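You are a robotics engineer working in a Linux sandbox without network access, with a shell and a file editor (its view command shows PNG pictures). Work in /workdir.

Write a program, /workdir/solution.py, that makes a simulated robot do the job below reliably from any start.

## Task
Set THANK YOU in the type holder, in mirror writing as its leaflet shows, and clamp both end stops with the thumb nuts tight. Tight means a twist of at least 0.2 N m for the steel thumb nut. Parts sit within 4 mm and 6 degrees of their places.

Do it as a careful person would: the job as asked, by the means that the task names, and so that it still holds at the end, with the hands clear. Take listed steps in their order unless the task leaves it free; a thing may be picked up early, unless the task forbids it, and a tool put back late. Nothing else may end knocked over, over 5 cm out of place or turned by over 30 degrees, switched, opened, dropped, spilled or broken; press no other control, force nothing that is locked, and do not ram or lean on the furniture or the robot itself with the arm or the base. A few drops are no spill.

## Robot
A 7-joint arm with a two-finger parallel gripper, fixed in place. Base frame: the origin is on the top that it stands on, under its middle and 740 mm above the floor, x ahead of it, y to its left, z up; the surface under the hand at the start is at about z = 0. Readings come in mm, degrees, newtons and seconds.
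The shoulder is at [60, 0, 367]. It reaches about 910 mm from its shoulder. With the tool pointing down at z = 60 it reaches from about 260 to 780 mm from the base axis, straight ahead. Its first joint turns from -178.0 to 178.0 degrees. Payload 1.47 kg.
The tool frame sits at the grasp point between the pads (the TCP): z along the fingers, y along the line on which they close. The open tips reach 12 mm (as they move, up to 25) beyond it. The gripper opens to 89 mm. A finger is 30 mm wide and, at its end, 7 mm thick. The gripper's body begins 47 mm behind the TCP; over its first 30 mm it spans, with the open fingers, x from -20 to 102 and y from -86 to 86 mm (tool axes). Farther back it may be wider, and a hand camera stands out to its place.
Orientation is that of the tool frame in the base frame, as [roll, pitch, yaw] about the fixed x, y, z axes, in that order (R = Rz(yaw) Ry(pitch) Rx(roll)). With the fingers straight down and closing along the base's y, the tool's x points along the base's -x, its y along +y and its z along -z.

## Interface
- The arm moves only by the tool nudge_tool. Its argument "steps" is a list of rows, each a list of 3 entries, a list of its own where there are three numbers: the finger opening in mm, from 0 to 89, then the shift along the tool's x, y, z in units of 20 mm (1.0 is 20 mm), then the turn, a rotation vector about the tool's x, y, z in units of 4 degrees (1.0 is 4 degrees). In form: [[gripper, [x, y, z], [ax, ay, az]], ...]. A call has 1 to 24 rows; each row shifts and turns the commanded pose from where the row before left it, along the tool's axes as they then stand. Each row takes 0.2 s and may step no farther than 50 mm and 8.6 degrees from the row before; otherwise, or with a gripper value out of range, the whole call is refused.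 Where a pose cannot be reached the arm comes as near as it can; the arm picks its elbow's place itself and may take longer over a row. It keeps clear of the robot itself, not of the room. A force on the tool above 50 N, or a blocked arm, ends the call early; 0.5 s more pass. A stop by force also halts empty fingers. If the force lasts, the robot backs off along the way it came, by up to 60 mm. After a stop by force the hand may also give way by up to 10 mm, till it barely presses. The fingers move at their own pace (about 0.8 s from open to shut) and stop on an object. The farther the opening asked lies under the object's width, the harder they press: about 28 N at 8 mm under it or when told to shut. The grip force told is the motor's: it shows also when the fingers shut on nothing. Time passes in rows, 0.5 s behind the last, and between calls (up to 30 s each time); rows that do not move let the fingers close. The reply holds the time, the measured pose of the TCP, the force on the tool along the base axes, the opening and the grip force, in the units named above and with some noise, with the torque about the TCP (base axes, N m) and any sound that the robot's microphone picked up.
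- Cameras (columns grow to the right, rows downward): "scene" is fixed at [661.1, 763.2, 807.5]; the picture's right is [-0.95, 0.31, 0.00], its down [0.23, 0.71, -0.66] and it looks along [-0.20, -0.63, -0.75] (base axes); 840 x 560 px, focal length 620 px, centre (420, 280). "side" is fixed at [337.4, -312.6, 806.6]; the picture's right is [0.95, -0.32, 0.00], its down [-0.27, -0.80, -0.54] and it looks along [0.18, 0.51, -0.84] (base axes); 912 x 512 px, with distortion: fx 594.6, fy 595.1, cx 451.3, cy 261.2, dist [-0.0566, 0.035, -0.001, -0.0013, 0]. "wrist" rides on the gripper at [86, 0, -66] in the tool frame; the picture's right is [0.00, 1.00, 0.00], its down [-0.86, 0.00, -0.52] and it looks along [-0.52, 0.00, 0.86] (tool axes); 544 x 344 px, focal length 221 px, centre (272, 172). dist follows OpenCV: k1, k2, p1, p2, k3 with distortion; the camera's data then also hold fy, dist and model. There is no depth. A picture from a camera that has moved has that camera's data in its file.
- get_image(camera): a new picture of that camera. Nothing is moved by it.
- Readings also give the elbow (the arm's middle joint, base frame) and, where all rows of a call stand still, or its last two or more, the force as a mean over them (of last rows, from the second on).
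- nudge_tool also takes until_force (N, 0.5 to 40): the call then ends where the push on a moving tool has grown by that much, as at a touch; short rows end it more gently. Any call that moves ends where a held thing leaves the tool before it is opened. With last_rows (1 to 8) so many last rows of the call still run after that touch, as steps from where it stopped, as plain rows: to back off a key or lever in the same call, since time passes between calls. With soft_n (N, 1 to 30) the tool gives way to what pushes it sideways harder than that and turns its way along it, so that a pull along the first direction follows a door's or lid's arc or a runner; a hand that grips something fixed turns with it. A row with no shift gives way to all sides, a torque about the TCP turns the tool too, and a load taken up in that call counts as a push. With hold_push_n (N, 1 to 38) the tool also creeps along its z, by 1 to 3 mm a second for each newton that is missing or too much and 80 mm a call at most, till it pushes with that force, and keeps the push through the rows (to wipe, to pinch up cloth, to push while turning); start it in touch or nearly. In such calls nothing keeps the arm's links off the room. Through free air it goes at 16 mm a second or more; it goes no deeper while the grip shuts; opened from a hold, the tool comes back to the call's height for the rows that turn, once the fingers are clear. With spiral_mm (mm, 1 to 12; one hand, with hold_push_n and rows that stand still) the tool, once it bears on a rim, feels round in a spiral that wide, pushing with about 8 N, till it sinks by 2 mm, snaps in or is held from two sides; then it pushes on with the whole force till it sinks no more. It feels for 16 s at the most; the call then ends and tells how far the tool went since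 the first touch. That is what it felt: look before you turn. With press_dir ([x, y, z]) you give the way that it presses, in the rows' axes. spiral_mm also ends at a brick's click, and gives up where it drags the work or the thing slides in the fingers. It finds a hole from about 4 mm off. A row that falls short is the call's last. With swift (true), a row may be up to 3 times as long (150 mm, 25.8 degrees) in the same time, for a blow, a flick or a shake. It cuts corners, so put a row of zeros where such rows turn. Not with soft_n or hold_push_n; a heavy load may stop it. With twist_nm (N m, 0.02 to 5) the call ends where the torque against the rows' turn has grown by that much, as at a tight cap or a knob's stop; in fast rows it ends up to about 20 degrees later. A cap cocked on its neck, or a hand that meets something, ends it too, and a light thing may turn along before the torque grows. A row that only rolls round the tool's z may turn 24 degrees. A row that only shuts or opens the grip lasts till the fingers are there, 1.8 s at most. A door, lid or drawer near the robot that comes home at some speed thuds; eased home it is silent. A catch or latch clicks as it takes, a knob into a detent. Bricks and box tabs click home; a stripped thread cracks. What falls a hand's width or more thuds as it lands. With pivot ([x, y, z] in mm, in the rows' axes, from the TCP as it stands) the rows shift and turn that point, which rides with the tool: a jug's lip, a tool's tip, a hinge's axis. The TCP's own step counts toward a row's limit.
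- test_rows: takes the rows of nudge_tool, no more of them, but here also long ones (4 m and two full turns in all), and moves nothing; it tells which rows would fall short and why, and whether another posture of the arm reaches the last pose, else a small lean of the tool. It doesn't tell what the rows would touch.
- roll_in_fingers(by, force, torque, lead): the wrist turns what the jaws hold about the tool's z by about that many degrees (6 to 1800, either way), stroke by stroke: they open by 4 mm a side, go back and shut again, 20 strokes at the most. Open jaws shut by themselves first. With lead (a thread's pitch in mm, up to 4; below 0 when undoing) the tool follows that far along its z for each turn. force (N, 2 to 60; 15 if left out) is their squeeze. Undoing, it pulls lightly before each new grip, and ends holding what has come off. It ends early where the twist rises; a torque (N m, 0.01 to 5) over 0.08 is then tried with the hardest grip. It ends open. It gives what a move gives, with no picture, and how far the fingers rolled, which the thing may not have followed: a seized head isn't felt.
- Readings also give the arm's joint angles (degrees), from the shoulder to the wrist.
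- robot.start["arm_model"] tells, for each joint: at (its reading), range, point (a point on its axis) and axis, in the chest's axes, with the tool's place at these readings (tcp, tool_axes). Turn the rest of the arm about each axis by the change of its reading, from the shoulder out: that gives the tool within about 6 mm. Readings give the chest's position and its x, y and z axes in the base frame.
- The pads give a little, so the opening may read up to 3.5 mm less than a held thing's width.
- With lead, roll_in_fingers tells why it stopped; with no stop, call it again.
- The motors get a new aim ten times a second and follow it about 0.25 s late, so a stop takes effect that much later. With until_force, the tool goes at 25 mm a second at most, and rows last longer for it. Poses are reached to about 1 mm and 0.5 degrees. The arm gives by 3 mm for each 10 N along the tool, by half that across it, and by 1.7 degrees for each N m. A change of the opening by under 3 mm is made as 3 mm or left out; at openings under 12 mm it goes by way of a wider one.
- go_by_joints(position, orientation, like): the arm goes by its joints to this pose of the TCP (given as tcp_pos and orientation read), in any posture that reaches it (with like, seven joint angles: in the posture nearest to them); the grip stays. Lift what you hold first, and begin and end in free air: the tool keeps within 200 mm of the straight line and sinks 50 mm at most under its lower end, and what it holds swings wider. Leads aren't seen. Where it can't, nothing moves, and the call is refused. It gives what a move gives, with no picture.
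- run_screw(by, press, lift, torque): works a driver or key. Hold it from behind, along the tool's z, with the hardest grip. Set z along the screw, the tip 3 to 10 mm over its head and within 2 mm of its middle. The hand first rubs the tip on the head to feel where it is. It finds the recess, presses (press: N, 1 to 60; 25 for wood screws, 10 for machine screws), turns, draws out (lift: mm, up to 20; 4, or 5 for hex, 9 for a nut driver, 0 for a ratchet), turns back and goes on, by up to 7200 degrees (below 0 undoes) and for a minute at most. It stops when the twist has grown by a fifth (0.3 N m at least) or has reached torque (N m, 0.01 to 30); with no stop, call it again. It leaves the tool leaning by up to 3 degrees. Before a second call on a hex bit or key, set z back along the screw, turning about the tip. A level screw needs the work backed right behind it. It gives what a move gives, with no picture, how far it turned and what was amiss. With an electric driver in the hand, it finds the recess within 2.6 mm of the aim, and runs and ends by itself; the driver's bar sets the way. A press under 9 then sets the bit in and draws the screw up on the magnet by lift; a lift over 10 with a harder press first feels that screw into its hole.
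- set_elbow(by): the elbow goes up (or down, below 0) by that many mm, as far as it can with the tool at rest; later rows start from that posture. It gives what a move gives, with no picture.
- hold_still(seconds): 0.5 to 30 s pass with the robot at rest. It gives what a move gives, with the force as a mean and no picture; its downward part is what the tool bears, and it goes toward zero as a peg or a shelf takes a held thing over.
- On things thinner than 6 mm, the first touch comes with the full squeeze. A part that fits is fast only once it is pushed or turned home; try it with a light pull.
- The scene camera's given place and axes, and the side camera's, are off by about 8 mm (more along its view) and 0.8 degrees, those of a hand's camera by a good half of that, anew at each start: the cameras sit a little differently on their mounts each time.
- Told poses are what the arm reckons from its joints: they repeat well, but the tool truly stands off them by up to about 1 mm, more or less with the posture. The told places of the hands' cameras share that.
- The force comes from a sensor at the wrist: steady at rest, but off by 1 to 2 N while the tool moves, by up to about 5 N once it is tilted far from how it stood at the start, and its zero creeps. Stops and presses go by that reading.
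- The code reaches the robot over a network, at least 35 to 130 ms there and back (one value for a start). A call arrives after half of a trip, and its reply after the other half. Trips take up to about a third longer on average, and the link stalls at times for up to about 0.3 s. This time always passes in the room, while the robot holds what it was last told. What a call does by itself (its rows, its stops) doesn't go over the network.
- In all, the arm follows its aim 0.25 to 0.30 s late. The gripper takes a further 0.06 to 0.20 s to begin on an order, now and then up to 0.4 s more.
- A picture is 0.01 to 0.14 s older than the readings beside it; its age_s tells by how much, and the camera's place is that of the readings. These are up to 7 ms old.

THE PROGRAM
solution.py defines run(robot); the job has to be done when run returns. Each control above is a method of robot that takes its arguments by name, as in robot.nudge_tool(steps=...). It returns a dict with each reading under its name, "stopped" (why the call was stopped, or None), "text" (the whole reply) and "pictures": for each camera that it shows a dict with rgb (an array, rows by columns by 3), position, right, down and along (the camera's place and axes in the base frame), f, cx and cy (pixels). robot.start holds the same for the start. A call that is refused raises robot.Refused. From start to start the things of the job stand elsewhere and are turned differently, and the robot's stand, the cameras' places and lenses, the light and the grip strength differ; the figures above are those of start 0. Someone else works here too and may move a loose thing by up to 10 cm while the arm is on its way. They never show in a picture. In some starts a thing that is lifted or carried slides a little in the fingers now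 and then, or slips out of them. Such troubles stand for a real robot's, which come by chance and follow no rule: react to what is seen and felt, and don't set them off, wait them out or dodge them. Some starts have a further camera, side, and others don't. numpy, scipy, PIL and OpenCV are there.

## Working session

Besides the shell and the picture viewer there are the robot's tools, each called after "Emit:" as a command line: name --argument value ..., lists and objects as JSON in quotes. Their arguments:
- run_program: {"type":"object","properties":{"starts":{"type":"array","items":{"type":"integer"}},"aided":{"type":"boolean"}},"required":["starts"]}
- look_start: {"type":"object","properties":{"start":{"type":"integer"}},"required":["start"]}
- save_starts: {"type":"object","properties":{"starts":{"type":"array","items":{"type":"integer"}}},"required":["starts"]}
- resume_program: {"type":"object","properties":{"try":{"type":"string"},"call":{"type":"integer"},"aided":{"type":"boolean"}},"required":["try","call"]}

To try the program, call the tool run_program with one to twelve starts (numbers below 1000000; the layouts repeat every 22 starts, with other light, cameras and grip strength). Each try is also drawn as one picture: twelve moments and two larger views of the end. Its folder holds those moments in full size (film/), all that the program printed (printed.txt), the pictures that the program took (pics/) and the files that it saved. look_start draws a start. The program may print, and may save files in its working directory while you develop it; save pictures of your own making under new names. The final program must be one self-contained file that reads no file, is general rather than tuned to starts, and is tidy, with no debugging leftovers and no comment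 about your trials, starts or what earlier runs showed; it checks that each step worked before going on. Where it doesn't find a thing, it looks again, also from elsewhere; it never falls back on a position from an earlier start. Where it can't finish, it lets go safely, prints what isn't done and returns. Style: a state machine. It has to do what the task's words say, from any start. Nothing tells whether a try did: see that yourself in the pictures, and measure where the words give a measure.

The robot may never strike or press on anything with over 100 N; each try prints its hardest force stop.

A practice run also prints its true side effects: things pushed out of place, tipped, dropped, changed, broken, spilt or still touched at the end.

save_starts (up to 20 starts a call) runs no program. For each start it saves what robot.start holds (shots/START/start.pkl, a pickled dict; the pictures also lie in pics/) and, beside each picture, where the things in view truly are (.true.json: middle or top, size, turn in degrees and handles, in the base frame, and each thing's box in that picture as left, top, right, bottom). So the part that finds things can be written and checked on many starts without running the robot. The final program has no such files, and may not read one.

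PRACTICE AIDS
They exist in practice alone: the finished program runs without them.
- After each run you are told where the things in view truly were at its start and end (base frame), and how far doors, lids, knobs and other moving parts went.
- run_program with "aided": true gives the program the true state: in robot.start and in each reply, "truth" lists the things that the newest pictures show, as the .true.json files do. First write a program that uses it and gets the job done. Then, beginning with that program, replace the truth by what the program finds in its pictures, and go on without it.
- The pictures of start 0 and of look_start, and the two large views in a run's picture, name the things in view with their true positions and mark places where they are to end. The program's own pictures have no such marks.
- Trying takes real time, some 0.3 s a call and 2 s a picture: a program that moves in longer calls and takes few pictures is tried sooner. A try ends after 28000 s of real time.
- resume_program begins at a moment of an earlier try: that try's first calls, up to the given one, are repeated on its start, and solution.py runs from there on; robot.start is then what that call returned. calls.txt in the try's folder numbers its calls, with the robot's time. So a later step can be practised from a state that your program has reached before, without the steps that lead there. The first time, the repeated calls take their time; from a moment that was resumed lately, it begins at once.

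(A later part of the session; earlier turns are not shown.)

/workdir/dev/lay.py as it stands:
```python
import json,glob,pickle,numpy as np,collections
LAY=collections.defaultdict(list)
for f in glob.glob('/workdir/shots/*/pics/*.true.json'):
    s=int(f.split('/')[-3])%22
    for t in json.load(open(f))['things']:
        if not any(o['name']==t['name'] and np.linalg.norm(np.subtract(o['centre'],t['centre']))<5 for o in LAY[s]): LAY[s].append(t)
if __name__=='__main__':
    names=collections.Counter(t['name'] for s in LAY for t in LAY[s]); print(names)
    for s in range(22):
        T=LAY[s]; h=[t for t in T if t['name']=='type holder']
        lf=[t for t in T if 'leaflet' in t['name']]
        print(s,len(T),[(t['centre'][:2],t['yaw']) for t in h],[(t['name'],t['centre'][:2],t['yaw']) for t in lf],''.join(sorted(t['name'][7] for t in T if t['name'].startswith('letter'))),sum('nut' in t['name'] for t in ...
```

```bash
cd /workdir; cat dev/src/60_robot.py dev/src/65_room.py dev/src/70_plans.py
```

```text
# ---------------------------------------------------------------- moving

class Stuck(Exception):
    """The job cannot go on."""


class Arm:
    """The robot's controls, and the search for clear ways."""

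    CAMERA = np.array([86.0, 0.0, -66.0])

    def __init__(self, robot):
        self.robot = robot
        self.kinematics = Kinematics(robot.start)
        self.mount = np.zeros(6)
        self.load = None
        self.read(robot.start)
        self.opening = min(self.width, 89)
        self.aim = self.pose

    def read(self, reply):
        self.pose = shift(reply["tcp_pos"])
        self.pose[:3, :3] = Rotation.from_euler("xyz", reply["orientation"], degrees=True).as_matrix()
        self.joints = np.array(reply["joint angles"])
        self.width = reply["gripper_width"]
        self.force = np.array(reply["wrist_force"])
        self.stopped = reply["stopped"]
        return reply

    def rows(self, rows, **options):
        self.read(self.robot.nudge_tool(steps=rows, **options))

    def grip(self, opening):
        self.opening = opening
        self.rows([[opening, [0, 0, 0], [0, 0, 0]]])

    def slide(self, goal, step=20.0, **options):
        """A straight move from the commanded pose; False if it was stopped."""
        way, twist = goal[:3, 3] - self.aim[:3, 3], turn_between(self.aim, goal)
        count = int(max(1, np.ceil(norm(way) / step), np.ceil(norm(twist) / 6)))
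        rows = []
        for i in range(count):
            axes = self.aim[:3, :3] @ Rotation.from_rotvec(twist * i / count, degrees=True).as_matrix()
            rows.append([self.opening, (way @ axes / count / 20).tolist(), (twist / count / 4).tolist()])
        for first in range(0, count, 24):
            self.rows(rows[first:first + 24], **options)
            if self.stopped:
                self.aim = self.pose
                return False
        self.aim = goal
        return True

    def look(self):
        view = View(self.robot.get_image(camera="wrist")["pictures"]["wrist"], self.mount)
        for piece in hand_pieces(self.width)[:6]:
            view.usable &= ~view.mask(apply(self.pose, piece), 5 if self.mount.any() else 14)
        return view

    def posture(self, poses, obstacles, opening):
        """Joint angles for the first of these poses, if all of them can be reached and are clear."""
        if not all(obstacles.hand_clear(pose, opening) for pose in poses):
            return None
        found = [None]
        for pose in poses:
            joints = self.kinematics.solve(pose, found[-1])
            if joints is None or not obstacles.arm_clear(self.kinematics.links(joints)):
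                return None
            found.append(joints)
        return found[1] if np.ptp(found[1:], axis=0).max() < 45 else None

    def effort(self, joints):
        """How long the way to this posture is."""
        return norm((joints - self.joints) * (1.5, 1.5, 1, 1, 0.7, 0.7, 0.45))

    def leg(self, start, end, obstacles):
        """Stops along a straight way in joint space, or None if that way isn't clear."""
        count = int(norm((end - start) * (3, 3, 3, 2, 1, 1, 0.7)) / 9) + 2
        track = []
        for i, joints in enumerate(np.linspace(start, end, count + 1)[1:-1]):
            pose = self.kinematics.forward(joints)[0]
            slack = min(8, i, count - 2 - i)
            if not (obstacles.hand_clear(pose, self.width, slack) and obstacles.arm_clear(self.kinematics.links(joints))
                    and (self.load is None or obstacles.clear(apply(pose, self.load), slack))):
                return None
            track.append(pose[:3, 3])
        ends = [self.kinematics.forward(joints)[0][:3, 3] for joints in (start, end)]
        middle = track[len(track) // 2]
        if norm(middle - np.mean(ends, axis=0)) < 130 and middle[2] > min(ends[0][2], ends[1][2]) - 30:
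            return [end]
        half = (start + end) / 2
        first, second = self.leg(start, half, obstacles), self.leg(half, end, obstacles)
        return first and second and first + second

    def raised(self, joints, height, obstacles):
        """A posture about above the given one that a clear leg leads to."""
        pose = self.kinematics.forward(joints)[0]
        if pose[2, 3] >= height:
            return joints
        outward = np.r_[pose[:2, 3] - SHOULDER, 0] / norm(pose[:2, 3] - SHOULDER)
        for out in (0, -40, 40, -90, 90, -160):
            above = self.kinematics.solve(shift(out * outward + (height - pose[2, 3]) * Z) @ pose, joints)
            if above is not None and abs(above[6] - joints[6]) < 90 and self.leg(joints, above, obstacles):
                return above
        return None

    def route(self, joints, obstacles):
        for height in (0, 115, 150, 220, 320):
            vias = [self.raised(self.joints, height, obstacles), self.raised(joints, height, obstacles)]
            if vias[0] is None or vias[1] is None:
                continue
            stops = [self.joints, *vias, joints]
            legs = [self.leg(a, b, obstacles) for a, b in zip(stops, stops[1:]) if a is not b]
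            if all(legs):
                return sum(legs, [])
        return None

    def travel(self, goal, joints, obstacles):
        """Goes to a pose in the given posture by a clear way; False if it didn't get there."""
        stops = self.route(joints, obstacles)
        for stop in stops or ():
            pose = goal if stop is stops[-1] else self.kinematics.forward(stop)[0]
            angles = Rotation.from_matrix(pose[:3, :3]).as_euler("xyz", degrees=True)
            try:
                self.read(self.robot.go_by_joints(position=pose[:3, 3].tolist(), orientation=angles.tolist(),
                                                  like=stop.tolist()))
            except self.robot.Refused:
                return False
            self.aim = self.pose.copy()
            if self.stopped:
                return False
            self.aim[:3, 3] = pose[:3, 3]
        return stops is not None

    def viewpoints(self, target, distance, obstacles, headings=range(0, 360, 30)):
        """Clear poses that show a point in the upper middle of the picture, best first."""
        found = []
        for heading, tilt in itertools.product(headings, (0, 18, -15, -30, 35, 55)):
            axes = hand_down(heading, tilt)
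            ray = apply(axes @ turn(Y, -18), Z)
            camera = target - distance * ray
            if not clear_of(np.linspace(camera, target, 25), [PLATE], 16):
                continue
            pose = shift(camera - apply(axes, self.CAMERA)) @ axes
            joints = self.posture([pose], obstacles, self.width) if obstacles.hand_clear(pose, self.width, 8) else None
            if joints is not None:
                found.append((self.effort(joints) + 4 * abs(tilt - 3), pose, joints))
        return [entry[1:] for entry in sorted(found, key=lambda entry: entry[0])]


# ---------------------------------------------------------------- what is known of the table

GOOD_FIT = dict.fromkeys(GLYPHS, 0.36) | dict(space=0.25, stop=0.6, nut=0.48)


class Room:
    def __init__(self):
        self.leaflet = None
        self.holder = None
        self.things = []
        self.built = []
        self.heights = np.zeros((MAP_CELLS, MAP_CELLS), np.float32)

    def holder_boxes(self):
        """(pose, size) of the boxes that make up the holder and what is in it."""
        boxes = [(shift(0, 0, HOLDER_SIZE[2] / 2), HOLDER_SIZE),
                 (shift(0, 0, WALL_TOP / 2), (CHANNEL_LENGTH, WALLS_WIDTH, WALL_TOP))]
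        boxes += [(shift(x, 0, STUD_TOP / 2), (7, 7, STUD_TOP)) for x in (-STUD_X, STUD_X)]
        boxes += [(place, SIZES[name]) for name, place in self.built]
        return [(self.holder @ pose, size) for pose, size in boxes]

    def obstacles(self, without=None, holder=True):
        length, width = LEAFLET_SIZE
        blocks = [block(self.leaflet @ LEAFLET_FACE @ shift(length / 2, 0, -15), (length, width, 30), 10),
                  block(self.leaflet @ shift(700, 0, 500), (1000, 4000, 2000), 5)]
        for thing in self.things:
            if thing.name is None:
                blocks.append(block(flat(*thing.pose[:2, 3]), (0, 0, 10), 20))
            elif thing is not without:
                blocks.append(block(thing.pose, SIZES[thing.name], 2))
        if self.holder is not None and holder:
            blocks += [block(pose, size, 2) for pose, size in self.holder_boxes()]
        return Obstacles(blocks, self.heights)

    def map_clutter(self, views):
        """Bounds the height of all large things without a model: there is nothing where bare table shows through."""
        axis = (np.arange(MAP_CELLS) - MAP_CELLS // 2) * MAP_CELL
        cells = grid(axis, axis, (0,))
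        heights = np.full(len(cells), 280, np.float32)
        for level in (200, 150, 110, 80, 55, 30, 0):
            heights[sum(view.sample(view.table, cells + level * Z) for view in views) > 0] = level
        known = ((self.holder, (170, 70)), (self.leaflet @ shift(50, 0, 0), (100, 240)), (shift(0, 40, 0), (190, 225)))
        for pose, half in known:
            heights[(abs(apply(inverse(pose), cells)[:, :2]) < half).all(1)] = 0
        self.heights = cv2.morphologyEx(heights.reshape(MAP_CELLS, -1), cv2.MORPH_OPEN, np.ones((7, 7)))

    def notice(self, view, held=None):
        """Brings the list of loose things up to date with a picture; gives those that it measured."""
        probes = grid((-3, 3), (-3, 3), (0,))
        self.things = [thing for thing in self.things if not view.sample(
            view.table, thing.pose[:3, 3] + np.vstack([probes, probes + 6 * Z])).all()]
        ignore = np.zeros_like(view.usable)
        for pose, size in self.holder_boxes():
            ignore |= view.mask(apply(pose, corners(size)), 3)
        measured = []
        for blob, spot, area in blobs(view, ignore):
            if norm(spot[:2] - SHOULDER) > 900 or self.heights[map_cells(spot[None])] > 0:
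                continue
            halo = grown(blob, 2)
            if (halo & ~view.usable).any() or halo[[0, -1]].any() or halo[:, [0, -1]].any():
                continue
            there = [thing for thing in self.things if view.sample(halo, thing.pose[:3, 3])]
            distance = norm(spot - view.place)
            reading = None
            if distance < 250 and view.place[2] > 0.62 * distance:
                reading = self.read(view, blob, ignore, there)
            if reading:
                measured.append(self.enter(*reading, there))
            elif not there and not (halo & ignore).any() or not there and view.brass[blob].mean() > 0.5:
                self.things.append(Thing(None, shift(spot)))
        return measured

    @staticmethod
    def read(view, blob, ignore, there):
        """The name and pose of the part that a blob shows, if that is plain."""
        patch = Patch(view, grown(blob, 4) & ~ignore)
        for thing in there:
            if thing.name is not None:
                pose, misfit = patch.settle(thing.name, thing.pose)
                if misfit < 0.75 * GOOD_FIT[thing.name] and thing.name not in ("stop", "H"):
                    return thing.name, pose
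        readings = recognise(patch)
        misfit, name, pose = readings[0]
        rival = min(entry[0] for entry in readings if entry[1] != name)
        return (name, pose) if misfit < GOOD_FIT[name] and rival > 1.15 * misfit else None

    def enter(self, name, pose, there):
        """Lists a part, in place of what was thought to be there."""
        same = [thing for thing in self.things if thing.name == name and (gap(thing.pose, pose) < 12 or name in GLYPHS)]
        found = same[0] if same else Thing(name, pose)
        found.pose = pose
        self.things = [thing for thing in self.things if thing not in same and gap(thing.pose, pose) > 13
                       and (thing.name is not None or thing not in there)] + [found]
        return found


# ---------------------------------------------------------------- grasps and places

APPROACH = 50
TIP = finger_reach(21)


def backed_off(pose, by):
    return pose @ shift(0, 0, -by)


def lifted(pose, by):
    return shift(0, 0, by) @ pose


def approach(pose):
    return [backed_off(pose, by) for by in (APPROACH, 25, 12, 0)]


def setting_grasps(name):
    """Tool poses, in the part's frame, with which it can be set into the holder."""
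    width, _, height = SIZES[name]
    if name == "nut":
        return [shift(0, 0, 3 + TIP - height / 2) @ hand_down(heading) for heading in range(0, 360, 30)]
    if name == "stop":
        return [shift(0, 0, 6.5 + TIP - height / 2) @ hand_down(heading) for heading in (0, 180)]
    # The fingers are wider than a type; they stand out only on the side where the line is still open.
    grasps = [shift(width / 2 - 16.5, 0, 10.2 + TIP - height / 2) @ hand_down(heading) for heading in (0, 180)]
    return grasps + [turn(Z, 180) @ grasp for grasp in grasps if name == "space"]


def hover_height(name, place):
    """How far above its place a part is clear of all that is in the holder."""
    return 50 - (place[2, 3] - SIZES[name][2] / 2)


def width_across(name, grasp):
    return SIZES[name][0] if name == "nut" else float(abs(grasp[:3, 1]) @ SIZES[name])


class Planner:
    def __init__(self, arm, room):
        self.arm, self.room = arm, room

    def seats(self, name, place, grasp, holder=None):
        """(pose of the part, joints above it) for each way to set a part so held into its place."""
        holder = self.room.holder if holder is None else holder
        obstacles = self.room.obstacles(holder=False)
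        spins = {"nut": (-yaw_of(grasp), 180 - yaw_of(grasp)), "space": (180 * (grasp[0, 3] > 0),)}.get(name, (0,))
        found = []
        for spin in spins:
            seat = place @ turn(Z, spin)
            tool = holder @ seat @ grasp
            joints = self.arm.posture([lifted(tool, hover_height(name, place)), tool], obstacles, 34)
            sweep = range(0, 360, 15) if name == "nut" else ()
            if joints is not None and all(obstacles.hand_clear(tool @ turn(Z, angle), 39) for angle in sweep):
                found.append((seat, joints))
        return found

    def workable(self, holder):
        """True if every part can be set with the holder standing so."""
        return all(any(self.seats(name, place, grasp, holder) for grasp in setting_grasps(name)[:2])
                   for name, place in list(jobs())[len(self.room.built):])

    def reach_for(self, thing, grasp, obstacles):
        """The finger opening and the joints with which a grasp can be approached, or None."""
        width = width_across(thing.name, grasp)
        for opening in (width + 16, width + 9):
            joints = self.arm.posture(approach(thing.pose @ grasp), obstacles, opening)
            if joints is not None:
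                return opening, joints
        return None

    def direct_grasps(self, thing, place, obstacles):
        """Grasps that take the part straight into the holder, best first."""
        found = []
        for grasp in setting_grasps(thing.name) if thing.pose[2, 2] > 0.95 else ():
            reach = self.reach_for(thing, grasp, obstacles)
            seats = reach and self.seats(thing.name, place, grasp)
            if seats:
                wrists = np.array([reach[1][6], seats[0][1][6]])
                cost = 0.3 * self.arm.effort(reach[1]) + 4 * np.maximum(abs(wrists) - 120, 0).sum() - 5 * reach[0]
                # With the camera on the outer side the holder's end is in the picture.
                cost -= 200 * (thing.name == "stop") * grasp[0, 0]
                found.append((cost, grasp, *reach))
        return [entry[1:] for entry in sorted(found, key=lambda entry: entry[0])]

    def fetching_grasps(self, thing, obstacles):
        """Any grasps, also with a leaning hand, that can bring the part to a better spot; best first."""
        level = [axis for axis in thing.pose[:3, :3].T if abs(axis[2]) < 0.5][0]
        first = np.degrees(np.arctan2(level[1], level[0]))
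        found = []
        for heading in first + np.arange(0, 360, 30 if thing.name == "nut" else 90):
            for tilt in (0, 15, -15, 25, -25, 35, 45, 55):
                low_corner = np.array([-6 * np.sign(tilt), 0, 3.5])
                tip = low_corner + 15 * np.sign(tilt) * np.array([np.cos(np.radians(tilt)), 0, np.sin(np.radians(tilt))])
                tool = flat(*thing.pose[:2, 3], heading) @ shift(tip) @ hand_down(0, tilt) @ shift(0, 0, -TIP)
                grasp = inverse(thing.pose) @ tool
                reach = self.reach_for(thing, grasp, obstacles)
                if reach:
                    stretch = max(40 - reach[1][3], 0)
                    found.append((abs(tilt) + stretch + 0.05 * abs(reach[1][6]) - reach[0] + width_across(thing.name, grasp),
                                  grasp, *reach))
        return [entry[1:] for entry in sorted(found, key=lambda entry: entry[0])]

    def free_spots(self, near):
        """Points of bare table that are well clear of everything, the nearest first."""
        obstacles = self.room.obstacles()
        spots = grid(np.arange(-200, 750, 25), np.arange(-650, 700, 25), (8,))
        out = norm(spots[:, :2] - SHOULDER, axis=1)
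        spots = spots[(out > 260) & (out < 640)]
        around = grid((-45, 0, 45), (-45, 0, 45), (0,))
        for spot in spots[np.argsort(norm(spots[:, :2] - near[:2, 3], axis=1))]:
            if obstacles.clear(spot[None], 45, [PLATE]) and obstacles.clear(spot + around):
                yield spot

    def set_downs(self, name, resting, grasp, place):
        """(pose of the part, joints above it) on the table, from where it can go straight into the holder."""
        obstacles = self.room.obstacles()
        for spot in itertools.islice(self.free_spots(resting), 0, 240, 3):
            for spin in (0, 30, -30, 60, -60, 90, -90, 135, -135, 180):
                pose = spun(resting, spin)
                pose[:2, 3] = spot[:2]
                joints = self.arm.posture([lifted(pose @ grasp, 40), *approach(pose @ grasp)[::-1]], obstacles,
                                          width_across(name, grasp) + 12)
                if joints is not None and abs(joints[6]) < 150 and self.direct_grasps(Thing(name, pose), place, obstacles):
                    yield pose, joints
                    break

    def pulls(self):
        """Ways to draw the holder by a stud to where it can be worked on: (tool pose, joints, pull), shortest first."""
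        holder, obstacles = self.room.holder, self.room.obstacles(holder=False)
        footprint = grid(np.linspace(-1, 1, 23) * HOLDER_SIZE[0] / 2, np.linspace(-1, 1, 6) * HOLDER_SIZE[1] / 2, (9,))
        options = []
        for end, length, angle in itertools.product((0, 180), range(15, 130, 12), range(0, 360, 20)):
            pull = apply(turn(Z, angle), length * X)
            # Drawn by one stud, the holder trails like a cart whose axle lies 175 mm from that stud.
            stages = [holder @ turn(Z, end) @ shift(STUD_X * X + share * pull)
                      @ turn(Z, np.degrees(np.arctan2(share * pull[1], 175 + share * pull[0])))
                      @ shift(-STUD_X * X) @ turn(Z, end) for share in (0.5, 1)]
            change = max(gap(stages[1], holder) / 50, abs(wrap(yaw_of(stages[1]) - yaw_of(holder))) / 30)
            options.append((change, end, apply(turn(Z, yaw_of(holder) + end), pull), stages))
        for _, end, pull, stages in sorted(options, key=lambda entry: entry[0]):
            if not all(obstacles.clear(apply(stage, footprint), 2) for stage in stages):
                continue
            if not all(self.workable(shift(sway, 0) @ stages[1]) for sway in ((0, 0), (5, 5), (5, -5), (-5, 5), (-5, -5))):
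                continue
            stud = apply(holder @ turn(Z, end), (STUD_X, 0, 24))
            for tilt, heading in itertools.product((0, -12, 12), range(0, 360, 30)):
                tool = shift(stud) @ hand_down(heading, tilt) @ shift(0, 0, -TIP)
                joints = self.arm.posture([*approach(tool), shift(pull) @ tool], obstacles, 20)
                if joints is not None and abs(joints[6]) < 140:
                    yield tool, joints, pull
                    break
```

```bash
cd /workdir; cat dev/x_data.py dev/t11.py dev/ut.py dev/mont.py; python3 - <<'E'
import sys
sys.path.insert(0,'dev')
from lay import LAY
print(type(LAY), LAY[0] if not isinstance(LAY[0],dict) else list(LAY[0].items())[:4])
E
```

```text
import pickle
LOG=[]
class Tap:
    def __init__(s,r): s.r=r; s.start=r.start; s.Refused=r.Refused; s.last=r.start; s.tag=''
    def __getattr__(s,n):
        def f(**k):
            r=getattr(s.r,n)(**k)
            if n=='get_image':
                LOG.append(dict(pic=dict(r['pictures'][k['camera']]),truth=r.get('truth'),tag=s.tag,cam=k['camera'],st={a:b for a,b in s.last.items() if a not in('pictures','truth','arm_model')})); s.truth=r.get('truth')
            elif 'tcp_pos' in r: s.last=r
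            return r
        return f
def short(n):
    return n[7].upper() if n.startswith('letter') else 'stop' if 'stop' in n else 'nut' if 'nut' in n else 'space' if 'space' in n else 'holder' if 'holder' in n else None
def run(robot):
    robot=Tap(robot); arm=Arm(robot); room=Room(); T=[]
    def note(tr):
        for t in tr:
            n=short(t['name'])
            if n=='holder': room.holder=flat(*t['centre'][:2],t['yaw'])
            elif n and not any(x.name==n and norm(x.pose[:2,3]-t['centre'][:2])<8 for x in room.things):
                if n not in('stop','nut'): room.things=[x for x in room.things if x.name!=n]
                room.things.append(Thing(n,flat(*t['centre'][:2],t['yaw'],SIZES[n][2]/2)))
    scene=View(robot.start['pictures']['scene']); room.leaflet,sc=find_leaflet([scene]); note(robot.start['truth'])
    arm.opening=37; arm.slide(shift(0,0,max(0,330-arm.pose[2,3]))@arm.pose,40); arm.grip(37)
    mid=apply(room.leaflet,96*X)[:2]-SHOULDER; b0=np.degrees(np.arctan2(mid[1],mid[0]))
    bs=b0+np.linspace(-62,62,5)
    if abs(bs[0]-arm.joints[0])>abs(bs[-1]-arm.joints[0]): bs=bs[::-1]
    for b in bs:
        side=-90 if b>b0 else 90
        pose=shift(*SHOULDER,0)@turn(Z,b)@shift(420,0,330)@hand_down(side,18); q=arm.posture([pose],room.blocks(),37)
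        ok=q is not None and arm.travel(pose,q,room.blocks()); print('survey',b,ok,q,arm.joints); robot.tag='survey'; arm.look(); note(robot.truth)
    h=room.holder
    for x,hd,d in ((0,90,200),(0,270,200),(-80,180,150),(80,0,150),(0,45,260),(0,225,260),(0,135,170),(0,315,170)):
        vp=arm.viewpoints(apply(h,(x,0,12)),d,room.blocks(),[yaw_of(h)+hd])
        if vp and arm.travel(*vp[0],room.blocks()): robot.tag=f'holder{x}_{hd}'; arm.look(); note(robot.truth)
    for th in sorted(room.things,key=lambda t:np.arctan2(t.pose[1,3],t.pose[0,3]-60)):
        for k,d in enumerate((180,125,125)):
            vp=arm.viewpoints(th.pose[:3,3],d,room.blocks())
            if k==2: vp=[v for v in vp if 80<abs(wrap(yaw_of(v[0])-yaw_of(arm.pose)))]
            for pose,q in vp[:3]:
                if arm.travel(pose,q,room.blocks()): break
                print('no travel',th.name,arm.stopped)
            else: print('no view',th.name,d); continue
            if abs(q-arm.joints).max()>8: print('posture',q.round(),arm.joints)
            robot.tag=f'{th.name}{d}'; arm.look(); note(robot.truth)
    arm.slide(shift(0,0,60)@arm.pose)
    pickle.dump(LOG,open('log.pkl','wb'))
from ut import *
from lay import LAY
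LF=pickle.load(open('dev/leaf.pkl','rb'))
class Fake:
    Refused=KeyError
for s in eval(sys.argv[1]):
    t0=time.time()
    f=Fake(); f.start=pickle.load(open(f'shots/{s}/start.pkl','rb')); arm=Arm(f); arm.width=37; room=Room(); room.leaflet=LF[s]
    for t in LAY[s]:
        n=short(t['name'])
        if n=='holder': room.holder=flat(*t['centre'][:2],t['yaw'])
        elif n: room.things.append(Thing(n,flat(*t['centre'][:2],t['yaw'],SIZES[n][2]/2)))
    pl=Planner(arm,room); out=[]; h0=room.holder
    if not pl.workable(room.holder):
        room.holder=h0@turn(Z,180); out.append(f'FLIP {pl.workable(room.holder)}'); room.holder=h0
        p=next(pl.pulls(),None); out.append(f'PULL {None if p is None else (p[0][:3,3].round(),p[2].round())}')
        if p is not None:
            end=0 if norm(apply(h0,STUD_X*X)[:2]-p[0][:2,3])<60 else 180; pull=apply(turn(Z,-yaw_of(h0)-end),p[2])
            room.holder=h0@turn(Z,end)@shift(STUD_X*X+pull)@turn(Z,np.degrees(np.arctan2(pull[1],175+pull[0])))@shift(-STUD_X*X)@turn(Z,end); out.append(str(xyy(inverse(h0)@room.holder).round()))
    for name,place in jobs():
        th=[t for t in room.things if t.name==name][0]; ob=room.obstacles(without=th)
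        if not arm.viewpoints(th.pose[:3,3],170,room.obstacles()): out.append(name+':noview')
        g=pl.direct_grasps(th,place,ob)
        if not g:
            g=pl.fetching_grasps(th,ob)
            if not g: out.append(f'{name}:NONE{th.pose[:2,3]}'); room.things.remove(th); continue
            tool=th.pose@g[0][0]; room.things.remove(th); sd=next(pl.set_downs(name,th.pose,g[0][0],place),None); room.things.append(th)
            out.append(f'{name}:t{np.degrees(np.arcsin(tool[2,0])):.0f}'+('' if sd else ' NOSPOT'))
        r=arm.route(g[0][2],room.obstacles())
        if r is None: out.append(name+':NOROUTE')
        arm.joints=g[0][2]; room.things.remove(th)
        se=[x for gg in setting_grasps(name)[:2] for x in pl.seats(name,place,gg)]
        if se:
            r=arm.route(se[0][1],room.obstacles())
            if r is None: out.append(name+':NOROUTE2')
            arm.joints=se[0][1]
        room.built.append((name,place))
    print(s,' '.join(out),round(time.time()-t0),flush=True)
import sys,pickle,time,glob; sys.path.insert(0,'/workdir/dev')
from sol import *
from mont import mont
np.set_printoptions(precision=2,suppress=True,linewidth=200)
def short(n):
    return n[7].upper() if n.startswith('letter') else 'stop' if 'stop' in n else 'nut' if 'nut' in n else 'space' if 'space' in n else 'holder' if 'holder' in n else None
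def toolpose(d):
    p=shift(d['st']['tcp_pos']); p[:3,:3]=Rotation.from_euler('xyz',d['st']['orientation'],degrees=True).as_matrix(); return p
def mkview(d,mount=np.zeros(6)):
    v=View(d['pic'],mount)
    if 'st' in d:
        for piece in hand_pieces(d['st']['gripper_width'])[:6]: v.usable&=~v.mask(apply(toolpose(d),piece),5 if mount.any() else 20)
    return v
def xyy(p): return np.r_[p[:2,3],yaw_of(p)]
import sys,pickle,cv2,numpy as np
def mont(ims,cols,path,scale=1):
    ims=[cv2.resize(i,None,fx=scale,fy=scale,interpolation=cv2.INTER_CUBIC if scale>1 else cv2.INTER_AREA) if scale!=1 else i for i in ims]
    h=max(i.shape[0] for i in ims);w=max(i.shape[1] for i in ims)
    ims=[cv2.copyMakeBorder(i,0,h-i.shape[0],0,w-i.shape[1],0) for i in ims]
    while len(ims)%cols: ims.append(np.zeros_like(ims[0]))
    cv2.imwrite(path,np.vstack([np.hstack(ims[i:i+cols]) for i in range(0,len(ims),cols)]))
if __name__=='__main__':
    L=pickle.load(open(sys.argv[1],'rb')); idx=eval(sys.argv[2]); ims=[]
    for i in idx:
        im=L[i]['pic']['rgb'][:,:,::-1].copy(); cv2.putText(im,f"{i} {L[i]['tag']}",(3,14),0,.45,(0,0,255),1); ims.append(im)
    mont(ims,int(sys.argv[3]),sys.argv[5] if len(sys.argv)>5 else 'dev/a.png',float(sys.argv[4]))
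<class 'collections.defaultdict'> [{'name': 'type holder', 'centre': [488.0, 149.0, 19.0], 'size': [265.0, 68.0, 37.0], 'yaw': -135.0, 'tilt': 0, 'foot_top_z': [0.0, 37.0], 'box': [97, 84, 245, 203]}, {'name': 'letter t type', 'centre': [531.0, 395.0, 12.0], 'size': [16.0, 21.0, 23.0], 'yaw': -9.0, 'tilt': 0, 'foot_top_z': [0.0, 23.0], 'box': [304, 166, 318, 181]}, {'name': 'letter h type', 'centre': [483.0, 33.0, 12.0], 'size': [16.0, 21.0, 23.0], 'yaw': -2.0, 'tilt': 0, 'foot_top_z': [0.0, 23.0], 'box': [102, 144, 124, 157]}, {'name': 'letter a type', 'centre': [734.0, 136.0, 12.0], 'size': [18.0, 21.0, 23.0], 'yaw': -179.0, 'tilt': 0, 'foot_top_z': [0.0, 23.0], 'box': [192, 238, 201, 251]}, {'name': 'letter n type', 'centre': [380.0, -83.0, 12.0], 'size': [16.0, 21.0, 23.0], 'yaw': -70.0, 'tilt': 0, 'foot_top_z': [0.0, 23.0], 'box': [0, 81, 30, 100]}, {'name': 'letter k type', 'centre': [759.0, 396.0, 12.0], 'size': [18.0, 21.0, 23.0], 'yaw': 148.0, 'tilt': 0, 'foot_top_z': [0.0, 23.0], 'box': [297, 245, 308, 259]}, {'name': 'brass space', 'centre': [468.0, -121.0, 10.0], 'size': [14.0, 21.0, 19.0], 'yaw': -105.0, 'tilt': 0, 'foot_top_z': [0.0, 19.0], 'box': [13, 134, 35, 150]}, {'name': 'letter y type', 'centre': [394.0, 149.0, 12.0], 'size': [17.0, 21.0, 23.0], 'yaw': -142.0, 'tilt': 0, 'foot_top_z': [0.0, 23.0], 'box': [153, 90, 175, 110]}, {'name': 'letter o type', 'centre': [246.0, 58.0, 12.0], 'size': [18.0, 21.0, 23.0], 'yaw': 156.0, 'tilt': 0, 'foot_top_z': [0.0, 23.0]}, {'name': 'letter u type', 'centre': [473.0, 246.0, 12.0], 'size': [16.0, 21.0, 23.0], 'yaw': 45.0, 'tilt': 0, 'foot_top_z': [0.0, 23.0], 'box': [222, 137, 238, 155]}, {'name': 'black end stop', 'centre': [560.0, 92.0, 8.0], 'size': [52.0, 21.0, 15.0], 'yaw': -41.0, 'tilt': 0, 'foot_top_z': [0.0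, 15.0], 'box': [146, 171, 170, 197]}, {'name': 'black end stop', 'centre': [539.0, 12.0, 8.0], 'size': [52.0, 21.0, 15.0], 'yaw': 38.0, 'tilt': 0, 'foot_top_z': [0.0, 15.0], 'box': [97, 162, 131, 188]}, {'name': 'steel thumb nut', 'centre': [635.0, 235.0, 7.0], 'size': [26.0, 26.0, 13.0], 'yaw': 177.0, 'tilt': 0, 'foot_top_z': [0.0, 13.0], 'box': [227, 207, 239, 219]}, {'name': 'steel thumb nut', 'centre': [441.0, -9.0, 7.0], 'size': [26.0, 26.0, 13.0], 'yaw': 17.0, 'tilt': 0, 'foot_top_z': [0.0, 13.0], 'box': [71, 120, 91, 136]}, {'name': 'letter e type', 'centre': [696.0, 315.0, 12.0], 'size': [16.0, 21.0, 23.0], 'yaw': -132.0, 'tilt': 0, 'foot_top_z': [0.0, 23.0], 'box': [264, 227, 275, 241]}, {'name': 'letter v type', 'centre': [276.0, -7.0, 12.0], 'size': [18.0, 21.0, 23.0], 'yaw': -135.0, 'tilt': 0, 'foot_top_z': [0.0, 23.0], 'box': [209, 0, 230, 19]}, {'name': 'letter r type', 'centre': [283.0, -99.0, 12.0], 'size': [17.0, 21.0, 23.0], 'yaw': -135.0, 'tilt': 0, 'foot_top_z': [0.0, 23.0], 'box': [148, 1, 171, 24]}]
```

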